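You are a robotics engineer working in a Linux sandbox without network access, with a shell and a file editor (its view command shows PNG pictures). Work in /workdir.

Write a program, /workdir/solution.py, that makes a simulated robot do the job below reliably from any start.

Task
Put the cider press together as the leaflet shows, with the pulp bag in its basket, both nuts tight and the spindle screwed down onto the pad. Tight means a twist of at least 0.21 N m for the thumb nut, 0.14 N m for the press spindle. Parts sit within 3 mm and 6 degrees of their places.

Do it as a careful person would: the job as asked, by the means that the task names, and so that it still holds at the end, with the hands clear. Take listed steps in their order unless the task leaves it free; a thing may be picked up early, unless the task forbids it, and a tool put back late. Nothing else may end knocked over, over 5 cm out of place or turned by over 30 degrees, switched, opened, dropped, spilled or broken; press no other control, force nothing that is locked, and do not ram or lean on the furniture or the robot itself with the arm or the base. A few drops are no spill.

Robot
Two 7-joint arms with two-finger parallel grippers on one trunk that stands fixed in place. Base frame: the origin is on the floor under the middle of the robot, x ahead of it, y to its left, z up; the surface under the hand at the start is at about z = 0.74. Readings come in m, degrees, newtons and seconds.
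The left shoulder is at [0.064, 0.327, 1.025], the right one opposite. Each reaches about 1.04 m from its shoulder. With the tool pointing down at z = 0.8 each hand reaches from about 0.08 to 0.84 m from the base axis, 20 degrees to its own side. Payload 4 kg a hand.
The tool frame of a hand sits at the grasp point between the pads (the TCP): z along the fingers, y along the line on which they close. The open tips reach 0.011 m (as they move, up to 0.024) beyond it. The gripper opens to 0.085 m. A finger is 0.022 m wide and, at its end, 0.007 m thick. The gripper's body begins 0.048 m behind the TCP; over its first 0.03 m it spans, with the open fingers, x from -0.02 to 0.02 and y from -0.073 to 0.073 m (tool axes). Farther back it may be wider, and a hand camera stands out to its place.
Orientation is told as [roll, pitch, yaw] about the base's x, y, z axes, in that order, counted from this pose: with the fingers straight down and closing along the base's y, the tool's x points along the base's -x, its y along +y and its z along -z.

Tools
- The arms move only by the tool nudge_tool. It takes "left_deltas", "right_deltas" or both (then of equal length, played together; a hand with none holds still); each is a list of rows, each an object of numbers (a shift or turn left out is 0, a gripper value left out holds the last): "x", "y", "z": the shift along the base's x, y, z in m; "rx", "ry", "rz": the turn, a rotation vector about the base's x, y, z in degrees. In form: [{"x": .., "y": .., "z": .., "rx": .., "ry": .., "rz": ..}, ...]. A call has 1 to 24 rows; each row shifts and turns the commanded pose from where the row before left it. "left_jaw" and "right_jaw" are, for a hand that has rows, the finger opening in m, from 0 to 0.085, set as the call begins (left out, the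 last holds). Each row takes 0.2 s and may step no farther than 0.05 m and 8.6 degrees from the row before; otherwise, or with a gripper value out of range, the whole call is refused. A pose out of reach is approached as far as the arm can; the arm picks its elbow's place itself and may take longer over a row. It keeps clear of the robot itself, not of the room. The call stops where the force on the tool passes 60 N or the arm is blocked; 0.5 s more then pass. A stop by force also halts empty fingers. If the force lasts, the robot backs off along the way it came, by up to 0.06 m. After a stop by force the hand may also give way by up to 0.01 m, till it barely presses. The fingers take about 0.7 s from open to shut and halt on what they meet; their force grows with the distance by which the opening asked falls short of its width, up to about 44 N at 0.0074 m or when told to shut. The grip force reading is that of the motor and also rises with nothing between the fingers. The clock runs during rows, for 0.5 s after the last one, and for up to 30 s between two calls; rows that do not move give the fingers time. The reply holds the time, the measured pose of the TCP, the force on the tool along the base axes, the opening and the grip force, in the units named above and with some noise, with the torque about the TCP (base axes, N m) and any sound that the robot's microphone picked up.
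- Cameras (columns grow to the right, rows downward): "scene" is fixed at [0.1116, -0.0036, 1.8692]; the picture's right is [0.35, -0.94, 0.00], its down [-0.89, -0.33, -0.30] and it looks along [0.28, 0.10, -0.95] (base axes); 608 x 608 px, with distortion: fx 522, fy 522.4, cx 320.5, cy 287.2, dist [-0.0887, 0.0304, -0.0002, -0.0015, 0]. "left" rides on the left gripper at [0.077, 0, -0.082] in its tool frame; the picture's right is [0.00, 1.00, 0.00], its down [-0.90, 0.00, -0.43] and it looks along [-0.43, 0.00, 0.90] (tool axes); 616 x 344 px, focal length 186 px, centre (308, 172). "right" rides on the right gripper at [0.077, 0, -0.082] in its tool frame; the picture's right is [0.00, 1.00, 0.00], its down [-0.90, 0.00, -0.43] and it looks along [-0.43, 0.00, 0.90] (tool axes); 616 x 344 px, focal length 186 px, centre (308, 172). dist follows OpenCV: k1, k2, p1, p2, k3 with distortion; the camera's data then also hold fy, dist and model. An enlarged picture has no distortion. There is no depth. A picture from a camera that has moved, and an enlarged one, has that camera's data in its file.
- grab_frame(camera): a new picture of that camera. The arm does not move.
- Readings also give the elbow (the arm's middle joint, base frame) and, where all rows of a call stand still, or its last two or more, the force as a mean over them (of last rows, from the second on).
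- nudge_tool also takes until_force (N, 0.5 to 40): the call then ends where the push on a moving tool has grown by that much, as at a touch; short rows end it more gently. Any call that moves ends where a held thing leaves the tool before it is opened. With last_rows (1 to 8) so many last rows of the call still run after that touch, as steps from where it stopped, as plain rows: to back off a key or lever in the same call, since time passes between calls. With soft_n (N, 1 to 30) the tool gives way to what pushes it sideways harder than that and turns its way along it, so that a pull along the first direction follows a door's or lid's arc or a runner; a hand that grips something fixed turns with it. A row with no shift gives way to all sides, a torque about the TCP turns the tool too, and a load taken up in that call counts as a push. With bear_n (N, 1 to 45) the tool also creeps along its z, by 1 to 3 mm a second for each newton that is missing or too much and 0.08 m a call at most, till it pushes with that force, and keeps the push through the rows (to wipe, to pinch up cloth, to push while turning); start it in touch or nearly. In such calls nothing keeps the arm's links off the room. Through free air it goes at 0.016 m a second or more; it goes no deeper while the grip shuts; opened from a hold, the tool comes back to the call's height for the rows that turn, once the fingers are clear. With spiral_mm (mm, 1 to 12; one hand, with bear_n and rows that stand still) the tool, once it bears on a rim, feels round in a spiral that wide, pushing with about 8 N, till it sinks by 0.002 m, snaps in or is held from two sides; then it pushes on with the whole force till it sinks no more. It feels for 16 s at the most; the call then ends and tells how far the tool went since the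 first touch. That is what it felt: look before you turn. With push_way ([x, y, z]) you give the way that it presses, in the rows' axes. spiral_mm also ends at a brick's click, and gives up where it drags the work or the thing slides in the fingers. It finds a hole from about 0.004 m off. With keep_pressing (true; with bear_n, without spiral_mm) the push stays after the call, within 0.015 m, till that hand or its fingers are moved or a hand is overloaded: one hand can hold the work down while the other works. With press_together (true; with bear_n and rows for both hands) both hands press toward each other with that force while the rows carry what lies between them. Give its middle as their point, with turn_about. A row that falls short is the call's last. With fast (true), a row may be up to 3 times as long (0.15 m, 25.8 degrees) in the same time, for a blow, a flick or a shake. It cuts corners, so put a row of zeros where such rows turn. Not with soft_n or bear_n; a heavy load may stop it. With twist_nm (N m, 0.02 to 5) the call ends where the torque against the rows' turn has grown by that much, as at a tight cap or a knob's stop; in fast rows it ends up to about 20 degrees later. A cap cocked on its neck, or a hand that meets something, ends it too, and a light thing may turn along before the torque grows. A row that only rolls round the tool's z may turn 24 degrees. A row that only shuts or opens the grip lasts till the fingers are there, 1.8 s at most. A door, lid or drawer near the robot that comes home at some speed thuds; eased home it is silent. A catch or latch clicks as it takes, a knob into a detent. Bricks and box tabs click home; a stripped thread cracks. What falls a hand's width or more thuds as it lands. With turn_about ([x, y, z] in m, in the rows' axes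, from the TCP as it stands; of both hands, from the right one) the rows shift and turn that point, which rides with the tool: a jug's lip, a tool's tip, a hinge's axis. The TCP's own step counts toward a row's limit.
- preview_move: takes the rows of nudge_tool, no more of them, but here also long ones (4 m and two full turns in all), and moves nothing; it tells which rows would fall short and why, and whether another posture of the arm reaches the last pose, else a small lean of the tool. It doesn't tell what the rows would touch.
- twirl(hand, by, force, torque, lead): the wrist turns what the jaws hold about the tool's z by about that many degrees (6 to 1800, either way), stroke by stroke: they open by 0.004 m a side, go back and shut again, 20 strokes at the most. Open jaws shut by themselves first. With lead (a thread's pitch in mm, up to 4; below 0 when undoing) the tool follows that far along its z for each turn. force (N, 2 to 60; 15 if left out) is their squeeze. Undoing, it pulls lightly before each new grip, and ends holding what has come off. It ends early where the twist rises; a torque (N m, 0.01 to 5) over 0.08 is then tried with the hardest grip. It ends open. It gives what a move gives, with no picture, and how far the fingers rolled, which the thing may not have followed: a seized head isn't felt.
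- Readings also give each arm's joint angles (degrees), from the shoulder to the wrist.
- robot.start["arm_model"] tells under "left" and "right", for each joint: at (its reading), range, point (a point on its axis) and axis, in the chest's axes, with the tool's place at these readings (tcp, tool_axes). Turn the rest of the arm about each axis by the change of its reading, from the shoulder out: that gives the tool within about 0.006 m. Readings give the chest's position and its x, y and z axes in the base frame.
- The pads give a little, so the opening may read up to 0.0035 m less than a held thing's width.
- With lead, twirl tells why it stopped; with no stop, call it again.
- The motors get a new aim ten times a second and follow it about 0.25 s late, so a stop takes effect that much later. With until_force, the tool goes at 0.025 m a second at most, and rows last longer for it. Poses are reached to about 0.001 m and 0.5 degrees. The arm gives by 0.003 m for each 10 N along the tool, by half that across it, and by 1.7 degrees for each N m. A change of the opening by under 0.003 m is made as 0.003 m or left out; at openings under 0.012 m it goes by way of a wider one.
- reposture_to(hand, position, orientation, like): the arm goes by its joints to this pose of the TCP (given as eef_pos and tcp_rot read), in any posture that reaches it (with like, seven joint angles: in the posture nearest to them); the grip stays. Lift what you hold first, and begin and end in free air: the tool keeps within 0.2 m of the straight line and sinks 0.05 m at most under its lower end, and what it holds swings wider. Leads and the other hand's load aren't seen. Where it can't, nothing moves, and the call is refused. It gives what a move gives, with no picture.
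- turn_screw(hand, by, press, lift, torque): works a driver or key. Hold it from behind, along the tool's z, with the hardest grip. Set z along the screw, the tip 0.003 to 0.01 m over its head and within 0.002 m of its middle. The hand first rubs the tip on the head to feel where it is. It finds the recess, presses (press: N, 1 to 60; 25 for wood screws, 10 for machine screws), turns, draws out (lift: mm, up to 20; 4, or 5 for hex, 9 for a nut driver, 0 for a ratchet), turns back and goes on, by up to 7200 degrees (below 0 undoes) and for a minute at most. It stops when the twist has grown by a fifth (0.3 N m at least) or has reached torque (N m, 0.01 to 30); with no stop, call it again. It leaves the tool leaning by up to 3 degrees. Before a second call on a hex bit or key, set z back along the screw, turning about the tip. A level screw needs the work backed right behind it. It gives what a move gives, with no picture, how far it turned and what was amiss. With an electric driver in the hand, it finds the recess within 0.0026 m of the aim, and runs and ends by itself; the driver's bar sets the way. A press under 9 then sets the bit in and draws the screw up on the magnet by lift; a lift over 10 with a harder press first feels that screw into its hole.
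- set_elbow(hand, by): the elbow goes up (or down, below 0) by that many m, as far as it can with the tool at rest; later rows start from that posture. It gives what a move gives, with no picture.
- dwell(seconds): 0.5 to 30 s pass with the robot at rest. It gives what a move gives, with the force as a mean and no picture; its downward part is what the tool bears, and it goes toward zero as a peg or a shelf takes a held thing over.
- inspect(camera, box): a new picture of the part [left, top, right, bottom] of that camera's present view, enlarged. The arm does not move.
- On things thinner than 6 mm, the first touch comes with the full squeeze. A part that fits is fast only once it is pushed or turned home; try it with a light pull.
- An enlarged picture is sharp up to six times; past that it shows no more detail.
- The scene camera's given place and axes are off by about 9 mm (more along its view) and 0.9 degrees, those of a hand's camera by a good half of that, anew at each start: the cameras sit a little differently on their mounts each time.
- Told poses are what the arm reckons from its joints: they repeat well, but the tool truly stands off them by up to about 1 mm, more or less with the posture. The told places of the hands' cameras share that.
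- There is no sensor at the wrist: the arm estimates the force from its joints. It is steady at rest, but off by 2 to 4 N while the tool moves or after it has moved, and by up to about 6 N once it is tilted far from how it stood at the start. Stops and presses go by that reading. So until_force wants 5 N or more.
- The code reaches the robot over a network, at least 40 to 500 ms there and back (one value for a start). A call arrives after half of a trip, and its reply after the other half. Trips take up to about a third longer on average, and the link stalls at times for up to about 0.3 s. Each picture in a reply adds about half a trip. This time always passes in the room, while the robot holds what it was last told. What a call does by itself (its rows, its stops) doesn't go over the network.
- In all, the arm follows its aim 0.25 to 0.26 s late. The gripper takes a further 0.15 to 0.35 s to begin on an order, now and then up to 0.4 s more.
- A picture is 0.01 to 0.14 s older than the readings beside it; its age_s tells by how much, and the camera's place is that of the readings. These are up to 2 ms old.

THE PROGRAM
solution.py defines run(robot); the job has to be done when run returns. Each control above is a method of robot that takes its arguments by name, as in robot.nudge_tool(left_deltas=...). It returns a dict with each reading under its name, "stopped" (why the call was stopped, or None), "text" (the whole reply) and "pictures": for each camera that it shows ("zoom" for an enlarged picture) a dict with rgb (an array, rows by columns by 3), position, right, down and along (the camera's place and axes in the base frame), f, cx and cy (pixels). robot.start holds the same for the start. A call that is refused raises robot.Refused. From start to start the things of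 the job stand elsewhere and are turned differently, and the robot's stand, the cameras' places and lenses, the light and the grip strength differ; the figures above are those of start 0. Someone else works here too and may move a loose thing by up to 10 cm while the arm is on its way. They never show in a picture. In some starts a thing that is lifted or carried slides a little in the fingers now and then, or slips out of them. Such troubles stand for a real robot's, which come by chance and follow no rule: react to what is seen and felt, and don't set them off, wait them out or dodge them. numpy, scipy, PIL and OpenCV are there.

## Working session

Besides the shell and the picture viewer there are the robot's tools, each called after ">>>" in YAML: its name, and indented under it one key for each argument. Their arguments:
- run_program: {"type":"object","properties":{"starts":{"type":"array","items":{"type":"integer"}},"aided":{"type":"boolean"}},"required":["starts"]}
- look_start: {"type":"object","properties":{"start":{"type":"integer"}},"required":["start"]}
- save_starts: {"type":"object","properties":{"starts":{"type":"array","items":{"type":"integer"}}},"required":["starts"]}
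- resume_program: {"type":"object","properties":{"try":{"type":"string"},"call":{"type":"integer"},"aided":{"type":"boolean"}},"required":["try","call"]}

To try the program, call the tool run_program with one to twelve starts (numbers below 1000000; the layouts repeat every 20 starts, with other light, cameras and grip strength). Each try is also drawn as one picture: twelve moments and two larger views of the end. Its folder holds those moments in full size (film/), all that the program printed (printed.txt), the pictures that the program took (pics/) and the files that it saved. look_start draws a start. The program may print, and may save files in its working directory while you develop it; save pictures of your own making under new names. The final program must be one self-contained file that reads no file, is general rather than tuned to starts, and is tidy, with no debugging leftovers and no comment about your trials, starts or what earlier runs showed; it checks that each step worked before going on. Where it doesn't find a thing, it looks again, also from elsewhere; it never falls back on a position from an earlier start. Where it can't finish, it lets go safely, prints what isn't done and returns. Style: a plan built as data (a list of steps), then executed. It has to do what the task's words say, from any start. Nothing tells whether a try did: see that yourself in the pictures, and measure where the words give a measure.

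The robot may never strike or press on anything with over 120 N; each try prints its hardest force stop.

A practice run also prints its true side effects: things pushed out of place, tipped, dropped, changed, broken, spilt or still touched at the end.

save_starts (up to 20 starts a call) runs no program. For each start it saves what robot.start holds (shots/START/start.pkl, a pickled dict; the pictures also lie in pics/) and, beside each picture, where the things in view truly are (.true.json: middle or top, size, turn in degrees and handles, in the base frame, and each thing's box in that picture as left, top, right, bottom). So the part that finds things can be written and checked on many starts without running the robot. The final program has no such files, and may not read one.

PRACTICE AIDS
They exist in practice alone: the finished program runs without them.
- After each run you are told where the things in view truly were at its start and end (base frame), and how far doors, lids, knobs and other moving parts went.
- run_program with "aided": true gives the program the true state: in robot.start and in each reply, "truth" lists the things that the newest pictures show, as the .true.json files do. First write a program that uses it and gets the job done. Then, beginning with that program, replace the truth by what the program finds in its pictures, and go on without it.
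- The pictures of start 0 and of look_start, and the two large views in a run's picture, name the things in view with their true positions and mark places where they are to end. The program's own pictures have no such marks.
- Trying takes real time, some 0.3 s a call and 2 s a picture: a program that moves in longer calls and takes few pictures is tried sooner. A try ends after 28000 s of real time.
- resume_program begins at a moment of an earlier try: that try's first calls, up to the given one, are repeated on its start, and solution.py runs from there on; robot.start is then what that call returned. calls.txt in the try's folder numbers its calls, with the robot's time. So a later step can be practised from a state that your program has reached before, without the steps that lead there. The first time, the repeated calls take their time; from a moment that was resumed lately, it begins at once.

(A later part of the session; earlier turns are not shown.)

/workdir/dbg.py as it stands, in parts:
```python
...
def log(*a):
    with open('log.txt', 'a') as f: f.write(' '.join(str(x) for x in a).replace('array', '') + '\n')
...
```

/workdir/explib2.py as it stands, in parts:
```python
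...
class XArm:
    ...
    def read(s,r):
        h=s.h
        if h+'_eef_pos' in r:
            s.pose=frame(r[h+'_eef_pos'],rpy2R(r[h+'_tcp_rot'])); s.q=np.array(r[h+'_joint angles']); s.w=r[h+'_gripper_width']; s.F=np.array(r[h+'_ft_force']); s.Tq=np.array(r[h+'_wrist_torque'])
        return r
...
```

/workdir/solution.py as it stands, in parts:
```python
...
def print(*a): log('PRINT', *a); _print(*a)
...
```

>>> run_program:
  starts: [108,116,118,120,129,130,131,132,133,134,135,136]

```text
start 108: the program ran to its end; ended at 1794 s after 743 calls; force stops 0; side effects: none; picture: runs/043_start108/film.png
truly, at the start (base frame, m): press base middle [0.479, 0.064, 0.831], turned 15.0 degrees; pocket ring middle [0.428, 0.301, 0.752], turned 13.0 degrees; stave middle [0.619, 0.455, 0.792], turned -86.0 degrees; stave middle [0.624, 0.389, 0.792], turned -86.0 degrees; stave middle [0.628, 0.323, 0.792], turned -86.0 degrees; stave middle [0.633, 0.258, 0.792], turned -86.0 degrees; stave middle [0.664, 0.458, 0.792], turned -86.0 degrees; stave middle [0.669, 0.392, 0.792], turned -86.0 degrees; stave middle [0.673, 0.326, 0.792], turned -86.0 degrees; stave middle [0.678, 0.261, 0.792], turned -86.0 degrees; top hoop middle [0.463, -0.181, 0.75], turned -168.0 degrees; pulp bag middle [0.422, 0.469, 0.784], turned 135.0 degrees; pressing plate middle [0.441, -0.379, 0.755], turned -173.0 degrees; pressure pad middle [0.556, -0.405, 0.748], turned -140.0 degrees; cross beam middle [0.643, -0.22, 0.748], turned -85.0 degrees; thumb nut middle [0.68, 0.081, 0.747], turned -119.0 degrees
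truly, at the end (base frame, m): press base middle [0.479, 0.064, 0.831], turned 15.0 degrees; pocket ring middle [0.476, 0.075, 0.788], turned -30.0 degrees; stave middle [0.469, 0.021, 0.826], turned -8.0 degrees; stave middle [0.422, 0.082, 0.826], turned -97.0 degrees; stave middle [0.483, 0.128, 0.826], turned -7.0 degrees; stave middle [0.529, 0.067, 0.826], turned -97.0 degrees; stave middle [0.508, 0.032, 0.826], turned -143.0 degrees; stave middle [0.433, 0.042, 0.826], turned -53.0 degrees; stave middle [0.443, 0.118, 0.826], turned -143.0 degrees; stave middle [0.519, 0.107, 0.826], turned -53.0 degrees; top hoop middle [0.476, 0.074, 0.864], turned -120.0 degrees; pulp bag middle [0.476, 0.076, 0.826], turned 75.0 degrees; pressing plate middle [0.476, 0.076, 0.863], turned -114.0 degrees; pressure pad middle [0.475, 0.075, 0.88], turned -80.0 degrees; cross beam middle [0.477, 0.076, 0.904], turned -165.0 degrees; thumb nut middle [0.59, 0.106, 0.919], turned 12.0 degrees
The press is put together.

start 116: the program ran to its end; ended at 1424 s after 670 calls; force stops 0; side effects: none; picture: runs/043_start116/film.png
truly, at the start (base frame, m): press base middle [0.43, -0.002, 0.831], turned -92.0 degrees; pocket ring middle [0.308, 0.221, 0.752], turned -90.0 degrees; stave middle [0.463, 0.429, 0.792], turned -100.0 degrees; stave middle [0.452, 0.364, 0.792], turned -100.0 degrees; stave middle [0.44, 0.299, 0.792], turned -100.0 degrees; stave middle [0.428, 0.234, 0.792], turned -100.0 degrees; stave middle [0.507, 0.422, 0.792], turned -100.0 degrees; stave middle [0.496, 0.357, 0.792], turned -100.0 degrees; stave middle [0.484, 0.292, 0.792], turned -100.0 degrees; stave middle [0.473, 0.227, 0.792], turned -100.0 degrees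; top hoop middle [0.282, -0.24, 0.75], turned -99.0 degrees; pulp bag middle [0.305, 0.417, 0.784], turned 88.0 degrees; pressing plate middle [0.337, -0.489, 0.755], turned -95.0 degrees; pressure pad middle [0.266, 0.072, 0.748], turned 165.0 degrees; cross beam middle [0.454, -0.356, 0.748], turned -85.0 degrees; thumb nut middle [0.278, -0.39, 0.747], turned -146.0 degrees
truly, at the end (base frame, m): press base middle [0.429, -0.002, 0.831], turned -92.0 degrees; pocket ring middle [0.441, -0.002, 0.788], turned 178.0 degrees; stave middle [0.39, -0.021, 0.826], turned -69.0 degrees; stave middle [0.392, 0.02, 0.826], turned -114.0 degrees; stave middle [0.464, 0.047, 0.826], turned -24.0 degrees; stave middle [0.49, -0.025, 0.826], turned -114.0 degrees; stave middle [0.419, -0.05, 0.826], turned -24.0 degrees; stave middle [0.423, 0.049, 0.826], turned 21.0 degrees; stave middle [0.492, 0.017, 0.826], turned -69.0 degrees; stave middle [0.46, -0.053, 0.826], turned -160.0 degrees; top hoop middle [0.44, -0.003, 0.864], turned -91.0 degrees; pulp bag middle [0.44, -0.002, 0.826], turned 26.0 degrees; pressing plate middle [0.44, -0.003, 0.863], turned -38.0 degrees; pressure pad middle [0.44, -0.002, 0.88], turned 179.0 degrees; cross beam middle [0.44, -0.002, 0.904], turned -92.0 degrees; thumb nut middle [0.437, -0.12, 0.919], turned -83.0 degrees
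The press is put together.

start 118: the program ran to its end; ended at 1558 s after 728 calls; force stops 0; side effects: none; picture: runs/043_start118/film.png
truly, at the start (base frame, m): press base middle [0.414, 0.1, 0.831], turned -90.0 degrees; pocket ring middle [0.28, 0.376, 0.752], turned 12.0 degrees; stave middle [0.42, 0.543, 0.792], turned -95.0 degrees; stave middle [0.415, 0.477, 0.792], turned -95.0 degrees; stave middle [0.41, 0.412, 0.792], turned -95.0 degrees; stave middle [0.404, 0.346, 0.792], turned -95.0 degrees; stave middle [0.465, 0.54, 0.792], turned -95.0 degrees; stave middle [0.46, 0.474, 0.792], turned -95.0 degrees; stave middle [0.455, 0.408, 0.792], turned -95.0 degrees; stave middle [0.449, 0.342, 0.792], turned -95.0 degrees; top hoop middle [0.324, -0.149, 0.75], turned -101.0 degrees; pulp bag middle [0.291, 0.536, 0.784], turned -123.0 degrees; pressing plate middle [0.335, -0.354, 0.755], turned 177.0 degrees; pressure pad middle [0.468, -0.159, 0.748], turned 18.0 degrees; cross beam middle [0.554, -0.124, 0.748], turned -89.0 degrees; thumb nut middle [0.574, 0.076, 0.747], turned 102.0 degrees
truly, at the end (base frame, m): press base middle [0.413, 0.1, 0.831], turned -90.0 degrees; pocket ring middle [0.425, 0.1, 0.788], turned 0.0 degrees; stave middle [0.474, 0.079, 0.826], turned -112.0 degrees; stave middle [0.375, 0.08, 0.826], turned 112.0 degrees; stave middle [0.405, 0.15, 0.826], turned 23.0 degrees; stave middle [0.446, 0.149, 0.826], turned -23.0 degrees; stave middle [0.445, 0.05, 0.826], turned 22.0 degrees; stave middle [0.404, 0.05, 0.826], turned -23.0 degrees; stave middle [0.375, 0.12, 0.826], turned -113.0 degrees; stave middle [0.475, 0.12, 0.826], turned -67.0 degrees; top hoop middle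 [0.425, 0.1, 0.864], turned -90.0 degrees; pulp bag middle [0.425, 0.1, 0.826], turned 165.0 degrees; pressing plate middle [0.424, 0.1, 0.863], turned -122.0 degrees; pressure pad middle [0.424, 0.1, 0.88], turned 31.0 degrees; cross beam middle [0.425, 0.1, 0.904], turned -90.0 degrees; thumb nut middle [0.425, 0.218, 0.919], turned -102.0 degrees
put the pulp bag in the basket: the pulp bag does not sit right
set the pressure pad on the plate: the pressure pad slipped out of the fingers
start the second thumb nut on its thread: the thumb nut slipped out of the fingers
start the second thumb nut on its thread: the thumb nut slipped out of the fingers
The press is put together.

start 120: the program ran to its end; ended at 1367 s after 638 calls; force stops 0; side effects: none; picture: runs/043_start120/film.png
truly, at the start (base frame, m): press base middle [0.413, 0.1, 0.831], turned -90.0 degrees; pocket ring middle [0.286, 0.373, 0.752], turned -76.0 degrees; stave middle [0.481, 0.507, 0.792], turned -104.0 degrees; stave middle [0.465, 0.444, 0.792], turned -104.0 degrees; stave middle [0.449, 0.38, 0.792], turned -104.0 degrees; stave middle [0.432, 0.316, 0.792], turned -104.0 degrees; stave middle [0.525, 0.496, 0.792], turned -104.0 degrees; stave middle [0.509, 0.432, 0.792], turned -104.0 degrees; stave middle [0.492, 0.368, 0.792], turned -104.0 degrees; stave middle [0.476, 0.305, 0.792], turned -104.0 degrees; top hoop middle [0.364, -0.138, 0.75], turned -96.0 degrees; pulp bag middle [0.273, 0.518, 0.784], turned 0.0 degrees; pressing plate middle [0.43, -0.383, 0.755], turned 52.0 degrees; pressure pad middle [0.256, 0.187, 0.748], turned -144.0 degrees; cross beam middle [0.571, -0.203, 0.748], turned -84.0 degrees; thumb nut middle [0.297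, -0.275, 0.747], turned -77.0 degrees
truly, at the end (base frame, m): press base middle [0.413, 0.1, 0.831], turned -90.0 degrees; pocket ring middle [0.425, 0.1, 0.788], turned -89.0 degrees; stave middle [0.475, 0.08, 0.826], turned 69.0 degrees; stave middle [0.376, 0.078, 0.826], turned 114.0 degrees; stave middle [0.403, 0.149, 0.826], turned 24.0 degrees; stave middle [0.445, 0.15, 0.826], turned 159.0 degrees; stave middle [0.447, 0.051, 0.826], turned -156.0 degrees; stave middle [0.406, 0.049, 0.826], turned 159.0 degrees; stave middle [0.374, 0.119, 0.826], turned -111.0 degrees; stave middle [0.474, 0.122, 0.826], turned 114.0 degrees; top hoop middle [0.425, 0.099, 0.864], turned -89.0 degrees; pulp bag middle [0.425, 0.1, 0.826], turned -75.0 degrees; pressing plate middle [0.425, 0.1, 0.863], turned 112.0 degrees; pressure pad middle [0.424, 0.1, 0.88], turned -144.0 degrees; cross beam middle [0.424, 0.101, 0.904], turned -90.0 degrees; thumb nut middle [0.425, -0.018, 0.919], turned 18.0 degrees
The press is put together.

start 129: the program ran to its end; ended at 1468 s after 754 calls; force stops 0; side effects: none; picture: runs/043_start129/film.png
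truly, at the start (base frame, m): press base middle [0.356, 0.057, 0.831], turned -95.0 degrees; pocket ring middle [0.338, 0.3, 0.752], turned -73.0 degrees; stave middle [0.488, 0.454, 0.792], turned -92.0 degrees; stave middle [0.486, 0.388, 0.792], turned -92.0 degrees; stave middle [0.485, 0.322, 0.792], turned -92.0 degrees; stave middle [0.483, 0.256, 0.792], turned -92.0 degrees; stave middle [0.533, 0.453, 0.792], turned -92.0 degrees; stave middle [0.531, 0.387, 0.792], turned -92.0 degrees; stave middle [0.53, 0.321, 0.792], turned -92.0 degrees; stave middle [0.528, 0.255, 0.792], turned -92.0 degrees; top hoop middle [0.345, -0.196, 0.75], turned -95.0 degrees; pulp bag middle [0.386, 0.484, 0.784], turned 156.0 degrees; pressing plate middle [0.419, -0.454, 0.755], turned -73.0 degrees; pressure pad middle [0.327, -0.326, 0.748], turned -164.0 degrees; cross beam middle [0.593, -0.37, 0.748], turned -63.0 degrees; thumb nut middle [0.492, -0.123, 0.747], turned 78.0 degrees
truly, at the end (base frame, m): press base middle [0.356, 0.057, 0.831], turned -95.0 degrees; pocket ring middle [0.367, 0.055, 0.788], turned -140.0 degrees; stave middle [0.342, 0.007, 0.826], turned -28.0 degrees; stave middle [0.319, 0.08, 0.826], turned -118.0 degrees; stave middle [0.392, 0.103, 0.826], turned -27.0 degrees; stave middle [0.415, 0.03, 0.826], turned -118.0 degrees; stave middle [0.383, 0.004, 0.826], turned 17.0 degrees; stave middle [0.315, 0.039, 0.826], turned -73.0 degrees; stave middle [0.351, 0.107, 0.826], turned 18.0 degrees; stave middle [0.419, 0.071, 0.826], turned -73.0 degrees; top hoop middle [0.367, 0.055, 0.864], turned -95.0 degrees; pulp bag middle [0.367, 0.056, 0.826], turned 91.0 degrees; pressing plate middle [0.367, 0.057, 0.863], turned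 -4.0 degrees; pressure pad middle [0.367, 0.056, 0.88], turned -124.0 degrees; cross beam middle [0.368, 0.056, 0.904], turned 85.0 degrees; thumb nut middle [0.356, -0.061, 0.919], turned 178.0 degrees
start the spindle on its thread: the spindle does not go into its place
The press is put together.

start 130: the program ran to its end; ended at 1640 s after 688 calls; force stops 0; side effects: none; picture: runs/043_start130/film.png
truly, at the start (base frame, m): press base middle [0.433, 0.052, 0.831], turned 161.0 degrees; pocket ring middle [0.367, 0.337, 0.752], turned -97.0 degrees; stave middle [0.488, 0.444, 0.792], turned -89.0 degrees; stave middle [0.489, 0.378, 0.792], turned -89.0 degrees; stave middle [0.49, 0.312, 0.792], turned -89.0 degrees; stave middle [0.491, 0.246, 0.792], turned -89.0 degrees; stave middle [0.533, 0.445, 0.792], turned -89.0 degrees; stave middle [0.534, 0.379, 0.792], turned -89.0 degrees; stave middle [0.535, 0.313, 0.792], turned -89.0 degrees; stave middle [0.536, 0.247, 0.792], turned -89.0 degrees; top hoop middle [0.361, -0.181, 0.75], turned -92.0 degrees; pulp bag middle [0.702, 0.372, 0.784], turned -87.0 degrees; pressing plate middle [0.385, -0.414, 0.755], turned -177.0 degrees; pressure pad middle [0.484, -0.189, 0.748], turned -43.0 degrees; cross beam middle [0.616, -0.248, 0.748], turned -91.0 degrees; thumb nut middle [0.492, -0.272, 0.747], turned 118.0 degrees
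truly, at the end (base frame, m): press base middle [0.433, 0.052, 0.831], turned 161.0 degrees; pocket ring middle [0.429, 0.041, 0.788], turned -154.0 degrees; stave middle [0.432, -0.013, 0.826], turned 4.0 degrees; stave middle [0.375, 0.037, 0.826], turned -86.0 degrees; stave middle [0.425, 0.095, 0.826], turned 4.0 degrees; stave middle [0.482, 0.044, 0.826], turned -86.0 degrees; stave middle [0.469, 0.006, 0.826], turned -131.0 degrees; stave middle [0.393, 0.001, 0.826], turned -41.0 degrees; stave middle [0.388, 0.076, 0.826], turned -131.0 degrees; stave middle [0.464, 0.082, 0.826], turned -42.0 degrees; top hoop middle [0.429, 0.041, 0.864], turned -64.0 degrees; pulp bag middle [0.429, 0.042, 0.826], turned -137.0 degrees; pressing plate middle [0.429, 0.041, 0.863], turned -124.0 degrees; pressure pad middle [0.429, 0.041, 0.88], turned -14.0 degrees; cross beam middle [0.429, 0.041, 0.904], turned 161.0 degrees; thumb nut middle [0.541, 0.003, 0.919], turned -113.0 degrees
The press is put together.

start 131: the program ran to its end; ended at 2009 s after 760 calls; force stops 0; side effects: none; picture: runs/043_start131/film.png
truly, at the start (base frame, m): press base middle [0.432, -0.05, 0.831], turned 174.0 degrees; pocket ring middle [0.287, 0.214, 0.752], turned 9.0 degrees; stave middle [0.424, 0.391, 0.792], turned -76.0 degrees; stave middle [0.44, 0.327, 0.792], turned -76.0 degrees; stave middle [0.456, 0.263, 0.792], turned -76.0 degrees; stave middle [0.473, 0.199, 0.792], turned -76.0 degrees; stave middle [0.467, 0.402, 0.792], turned -76.0 degrees; stave middle [0.484, 0.338, 0.792], turned -76.0 degrees; stave middle [0.5, 0.275, 0.792], turned -76.0 degrees; stave middle [0.516, 0.211, 0.792], turned -76.0 degrees; top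 hoop middle [0.308, -0.341, 0.75], turned -15.0 degrees; pulp bag middle [0.311, 0.383, 0.784], turned 19.0 degrees; pressing plate middle [0.32, -0.547, 0.755], turned 52.0 degrees; pressure pad middle [0.364, -0.205, 0.748], turned -180.0 degrees; cross beam middle [0.503, -0.379, 0.748], turned -90.0 degrees; thumb nut middle [0.442, -0.44, 0.747], turned -3.0 degrees
truly, at the end (base frame, m): press base middle [0.432, -0.05, 0.831], turned 174.0 degrees; pocket ring middle [0.43, -0.063, 0.788], turned -6.0 degrees; stave middle [0.446, -0.114, 0.826], turned -163.0 degrees; stave middle [0.378, -0.078, 0.826], turned -73.0 degrees; stave middle [0.415, -0.011, 0.826], turned 17.0 degrees; stave middle [0.482, -0.047, 0.826], turned -73.0 degrees; stave middle [0.478, -0.088, 0.826], turned -118.0 degrees; stave middle [0.405, -0.11, 0.826], turned -28.0 degrees; stave middle [0.383, -0.038, 0.826], turned -118.0 degrees; stave middle [0.456, -0.015, 0.826], turned -28.0 degrees; top hoop middle [0.431, -0.062, 0.864], turned -5.0 degrees; pulp bag middle [0.43, -0.063, 0.826], turned -32.0 degrees; pressing plate middle [0.43, -0.062, 0.863], turned 121.0 degrees; pressure pad middle [0.43, -0.063, 0.88], turned -140.0 degrees; cross beam middle [0.431, -0.061, 0.904], turned 174.0 degrees; thumb nut middle [0.313, -0.05, 0.919], turned 148.0 degrees
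The press is put together.

start 132: the program ran to its end; ended at 1431 s after 693 calls; force stops 0; side effects: none; picture: runs/043_start132/film.png
truly, at the start (base frame, m): press base middle [0.495, 0.001, 0.831], turned -94.0 degrees; pocket ring middle [0.397, 0.248, 0.752], turned -94.0 degrees; stave middle [0.555, 0.413, 0.792], turned -95.0 degrees; stave middle [0.549, 0.348, 0.792], turned -95.0 degrees; stave middle [0.543, 0.282, 0.792], turned -95.0 degrees; stave middle [0.537, 0.216, 0.792], turned -95.0 degrees; stave middle [0.6, 0.409, 0.792], turned -95.0 degrees; stave middle [0.594, 0.344, 0.792], turned -95.0 degrees; stave middle [0.588, 0.278, 0.792], turned -95.0 degrees; stave middle [0.582, 0.212, 0.792], turned -95.0 degrees; top hoop middle [0.406, -0.246, 0.75], turned -107.0 degrees; pulp bag middle [0.42, 0.45, 0.784], turned -149.0 degrees; pressing plate middle [0.41, -0.429, 0.755], turned 42.0 degrees; pressure pad middle [0.58, -0.225, 0.748], turned 142.0 degrees; cross beam middle [0.658, -0.308, 0.748], turned -85.0 degrees; thumb nut middle [0.336, -0.069, 0.747], turned 90.0 degrees
truly, at the end (base frame, m): press base middle [0.495, 0.001, 0.831], turned -94.0 degrees; pocket ring middle [0.506, 0.0, 0.788], turned -140.0 degrees; stave middle [0.482, -0.048, 0.826], turned -27.0 degrees; stave middle [0.458, 0.024, 0.826], turned -117.0 degrees; stave middle [0.531, 0.047, 0.826], turned -27.0 degrees; stave middle [0.558, 0.017, 0.826], turned 108.0 degrees; stave middle [0.523, -0.051, 0.826], turned 18.0 degrees; stave middle [0.455, -0.017, 0.826], turned -73.0 degrees; stave middle [0.49, 0.051, 0.826], turned 18.0 degrees; stave middle [0.555, -0.025, 0.826], turned -117.0 degrees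; top hoop middle [0.507, -0.001, 0.864], turned -95.0 degrees; pulp bag middle [0.506, 0.0, 0.826], turned 147.0 degrees; pressing plate middle [0.506, -0.001, 0.863], turned 83.0 degrees; pressure pad middle [0.507, -0.001, 0.88], turned 168.0 degrees; cross beam middle [0.507, 0.001, 0.904], turned -94.0 degrees; thumb nut middle [0.514, 0.118, 0.919], turned -163.0 degrees
The press is put together.

start 133: the program ran to its end; ended at 1452 s after 668 calls; force stops 0; side effects: none; picture: runs/043_start133/film.png
truly, at the start (base frame, m): press base middle [0.393, 0.101, 0.831], turned 10.0 degrees; pocket ring middle [0.33, 0.395, 0.752], turned 168.0 degrees; stave middle [0.473, 0.54, 0.792], turned -87.0 degrees; stave middle [0.476, 0.474, 0.792], turned -87.0 degrees; stave middle [0.48, 0.408, 0.792], turned -87.0 degrees; stave middle [0.484, 0.342, 0.792], turned -87.0 degrees; stave middle [0.518, 0.543, 0.792], turned -87.0 degrees; stave middle [0.521, 0.477, 0.792], turned -87.0 degrees; stave middle [0.525, 0.411, 0.792], turned -87.0 degrees; stave middle [0.529, 0.345, 0.792], turned -87.0 degrees; top hoop middle [0.38, -0.137, 0.75], turned 108.0 degrees; pulp bag middle [0.276, 0.551, 0.784], turned -160.0 degrees; pressing plate middle [0.331, -0.381, 0.755], turned 45.0 degrees; pressure pad middle [0.619, 0.013, 0.748], turned 26.0 degrees; cross beam middle [0.553, -0.19, 0.748], turned -95.0 degrees; thumb nut middle [0.623, -0.155, 0.747], turned 37.0 degrees
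truly, at the end (base frame, m): press base middle [0.393, 0.101, 0.831], turned 10.0 degrees; pocket ring middle [0.391, 0.113, 0.788], turned 100.0 degrees; stave middle [0.379, 0.06, 0.826], turned -13.0 degrees; stave middle [0.338, 0.124, 0.826], turned -103.0 degrees; stave middle [0.403, 0.165, 0.826], turned -12.0 degrees; stave middle [0.443, 0.101, 0.826], turned -103.0 degrees; stave middle [0.419, 0.067, 0.826], turned -148.0 degrees; stave middle [0.346, 0.083, 0.826], turned -58.0 degrees; stave middle [0.361, 0.158, 0.826], turned 32.0 degrees; stave middle [0.436, 0.141, 0.826], turned -57.0 degrees; top hoop middle [0.39, 0.113, 0.864], turned 145.0 degrees; pulp bag middle [0.391, 0.113, 0.826], turned 120.0 degrees; pressing plate middle [0.391, 0.113, 0.863], turned 116.0 degrees; pressure pad middle [0.391, 0.113, 0.88], turned 21.0 degrees; cross beam middle [0.391, 0.112, 0.904], turned -170.0 degrees; thumb nut middle [0.507, 0.134, 0.919], turned 151.0 degrees
set the pocket ring round the boss: the pocket ring slipped out of the fingers
The press is put together.

start 134: the program ran to its end; ended at 1723 s after 696 calls; force stops 0; side effects: none; picture: runs/043_start134/film.png
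truly, at the start (base frame, m): press base middle [0.409, -0.054, 0.831], turned -91.0 degrees; pocket ring middle [0.302, 0.234, 0.752], turned -84.0 degrees; stave middle [0.473, 0.376, 0.792], turned -88.0 degrees; stave middle [0.476, 0.31, 0.792], turned -88.0 degrees; stave middle [0.478, 0.244, 0.792], turned -88.0 degrees; stave middle [0.481, 0.178, 0.792], turned -88.0 degrees; stave middle [0.518, 0.378, 0.792], turned -88.0 degrees; stave middle [0.521, 0.312, 0.792], turned -88.0 degrees; stave middle [0.523, 0.246, 0.792], turned -88.0 degrees; stave middle [0.526, 0.18, 0.792], turned -88.0 degrees; top hoop middle [0.265, -0.286, 0.75], turned 6.0 degrees; pulp bag middle [0.274, 0.402, 0.784], turned 30.0 degrees; pressing plate middle [0.369, -0.462, 0.755], turned -68.0 degrees; pressure pad middle [0.414, -0.273, 0.748], turned 16.0 degrees; cross beam middle [0.557, -0.342, 0.748], turned -84.0 degrees; thumb nut middle [0.263, -0.119, 0.747], turned 78.0 degrees
truly, at the end (base frame, m): press base middle [0.409, -0.054, 0.831], turned -91.0 degrees; pocket ring middle [0.421, -0.055, 0.788], turned -136.0 degrees; stave middle [0.399, -0.105, 0.826], turned -24.0 degrees; stave middle [0.371, -0.034, 0.826], turned -113.0 degrees; stave middle [0.442, -0.006, 0.826], turned -24.0 degrees; stave middle [0.47, -0.077, 0.826], turned -113.0 degrees; stave middle [0.441, -0.106, 0.826], turned -159.0 degrees; stave middle [0.37, -0.075, 0.826], turned -68.0 degrees; stave middle [0.401, -0.005, 0.826], turned -159.0 degrees; stave middle [0.471, -0.036, 0.826], turned -69.0 degrees; top hoop middle [0.421, -0.055, 0.864], turned 44.0 degrees; pressing plate middle [0.42, -0.055, 0.863], turned -9.0 degrees; pressure pad middle [0.419, -0.056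, 0.88], turned 46.0 degrees; cross beam middle [0.42, -0.055, 0.904], turned -91.0 degrees; thumb nut middle [0.422, 0.063, 0.919], turned 179.0 degrees; thumb nut middle [0.419, -0.173, 0.919], turned -31.0 degrees
set the top hoop on the staves: the top hoop slipped out of the fingers
The press is put together.

start 135: the program ran to its end; ended at 1426 s after 645 calls; force stops 0; side effects: none; picture: runs/043_start135/film.png
truly, at the start (base frame, m): press base middle [0.445, 0.099, 0.831], turned -90.0 degrees; pocket ring middle [0.304, 0.34, 0.752], turned -90.0 degrees; stave middle [0.455, 0.547, 0.792], turned -92.0 degrees; stave middle [0.453, 0.481, 0.792], turned -92.0 degrees; stave middle [0.451, 0.415, 0.792], turned -92.0 degrees; stave middle [0.449, 0.349, 0.792], turned -92.0 degrees; stave middle [0.5, 0.546, 0.792], turned -92.0 degrees; stave middle [0.498, 0.48, 0.792], turned -92.0 degrees; stave middle [0.496, 0.414, 0.792], turned -92.0 degrees; stave middle [0.494, 0.348, 0.792], turned -92.0 degrees; top hoop middle [0.293, -0.15, 0.75], turned -92.0 degrees; pulp bag middle [0.343, 0.565, 0.784], turned -148.0 degrees; pressing plate middle [0.258, -0.311, 0.755], turned 165.0 degrees; pressure pad middle [0.438, -0.152, 0.748], turned 77.0 degrees; cross beam middle [0.53, -0.238, 0.748], turned -97.0 degrees; thumb nut middle [0.459, -0.344, 0.747], turned 80.0 degrees
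truly, at the end (base frame, m): press base middle [0.445, 0.099, 0.831], turned -90.0 degrees; pocket ring middle [0.457, 0.099, 0.788], turned -90.0 degrees; stave middle [0.507, 0.078, 0.826], turned 68.0 degrees; stave middle [0.407, 0.078, 0.826], turned -68.0 degrees; stave middle [0.437, 0.149, 0.826], turned 23.0 degrees; stave middle [0.478, 0.148, 0.826], turned -23.0 degrees; stave middle [0.478, 0.049, 0.826], turned -158.0 degrees; stave middle [0.437, 0.049, 0.826], turned -22.0 degrees; stave middle [0.407, 0.119, 0.826], turned -112.0 degrees; stave middle [0.507, 0.119, 0.826], turned -67.0 degrees; top hoop middle [0.457, 0.098, 0.864], turned -90.0 degrees; pulp bag middle [0.456, 0.1, 0.826], turned 134.0 degrees; pressing plate middle [0.456, 0.1, 0.863], turned -164.0 degrees; pressure pad middle [0.456, 0.1, 0.88], turned 107.0 degrees; cross beam middle [0.457, 0.1, 0.904], turned -90.0 degrees; thumb nut middle [0.456, -0.019, 0.919], turned -142.0 degrees
set the pocket ring round the boss: the pocket ring is not where it should be
put the pulp bag in the basket: the pulp bag slipped out of the fingers
The press is put together.

start 136: the program ran to its end; ended at 1353 s after 655 calls; force stops 0; side effects: none; picture: runs/043_start136/film.png
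truly, at the start (base frame, m): press base middle [0.43, -0.002, 0.831], turned -92.0 degrees; pocket ring middle [0.308, 0.221, 0.752], turned -90.0 degrees; stave middle [0.463, 0.429, 0.792], turned -100.0 degrees; stave middle [0.452, 0.364, 0.792], turned -100.0 degrees; stave middle [0.44, 0.299, 0.792], turned -100.0 degrees; stave middle [0.429, 0.234, 0.792], turned -100.0 degrees; stave middle [0.508, 0.421, 0.792], turned -100.0 degrees; stave middle [0.496, 0.356, 0.792], turned -100.0 degrees; stave middle [0.484, 0.291, 0.792], turned -100.0 degrees; stave middle [0.473, 0.226, 0.792], turned -100.0 degrees; top hoop middle [0.281, -0.24, 0.75], turned -99.0 degrees; pulp bag middle [0.306, 0.417, 0.784], turned 88.0 degrees; pressing plate middle [0.337, -0.489, 0.755], turned -95.0 degrees; pressure pad middle [0.266, 0.072, 0.748], turned 165.0 degrees; cross beam middle [0.454, -0.356, 0.748], turned -85.0 degrees; thumb nut middle [0.277, -0.39, 0.747], turned -146.0 degrees
truly, at the end (base frame, m): press base middle [0.429, -0.002, 0.831], turned -92.0 degrees; pocket ring middle [0.441, -0.002, 0.788], turned -91.0 degrees; stave middle [0.491, -0.024, 0.826], turned -113.0 degrees; stave middle [0.391, -0.022, 0.826], turned -69.0 degrees; stave middle [0.391, 0.019, 0.826], turned -113.0 degrees; stave middle [0.462, 0.047, 0.826], turned -24.0 degrees; stave middle [0.461, -0.052, 0.826], turned 21.0 degrees; stave middle [0.42, -0.052, 0.826], turned -24.0 degrees; stave middle [0.421, 0.048, 0.826], turned 22.0 degrees; stave middle [0.491, 0.017, 0.826], turned 111.0 degrees; top hoop middle [0.441, -0.002, 0.864], turned -91.0 degrees; pulp bag middle [0.441, -0.002, 0.826], turned 26.0 degrees; pressing plate middle [0.441, 0.0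, 0.863], turned -37.0 degrees; pressure pad middle [0.441, 0.0, 0.88], turned 178.0 degrees; cross beam middle [0.441, -0.001, 0.904], turned -91.0 degrees; thumb nut middle [0.437, -0.12, 0.919], turned -11.0 degrees
The press is put together.
```

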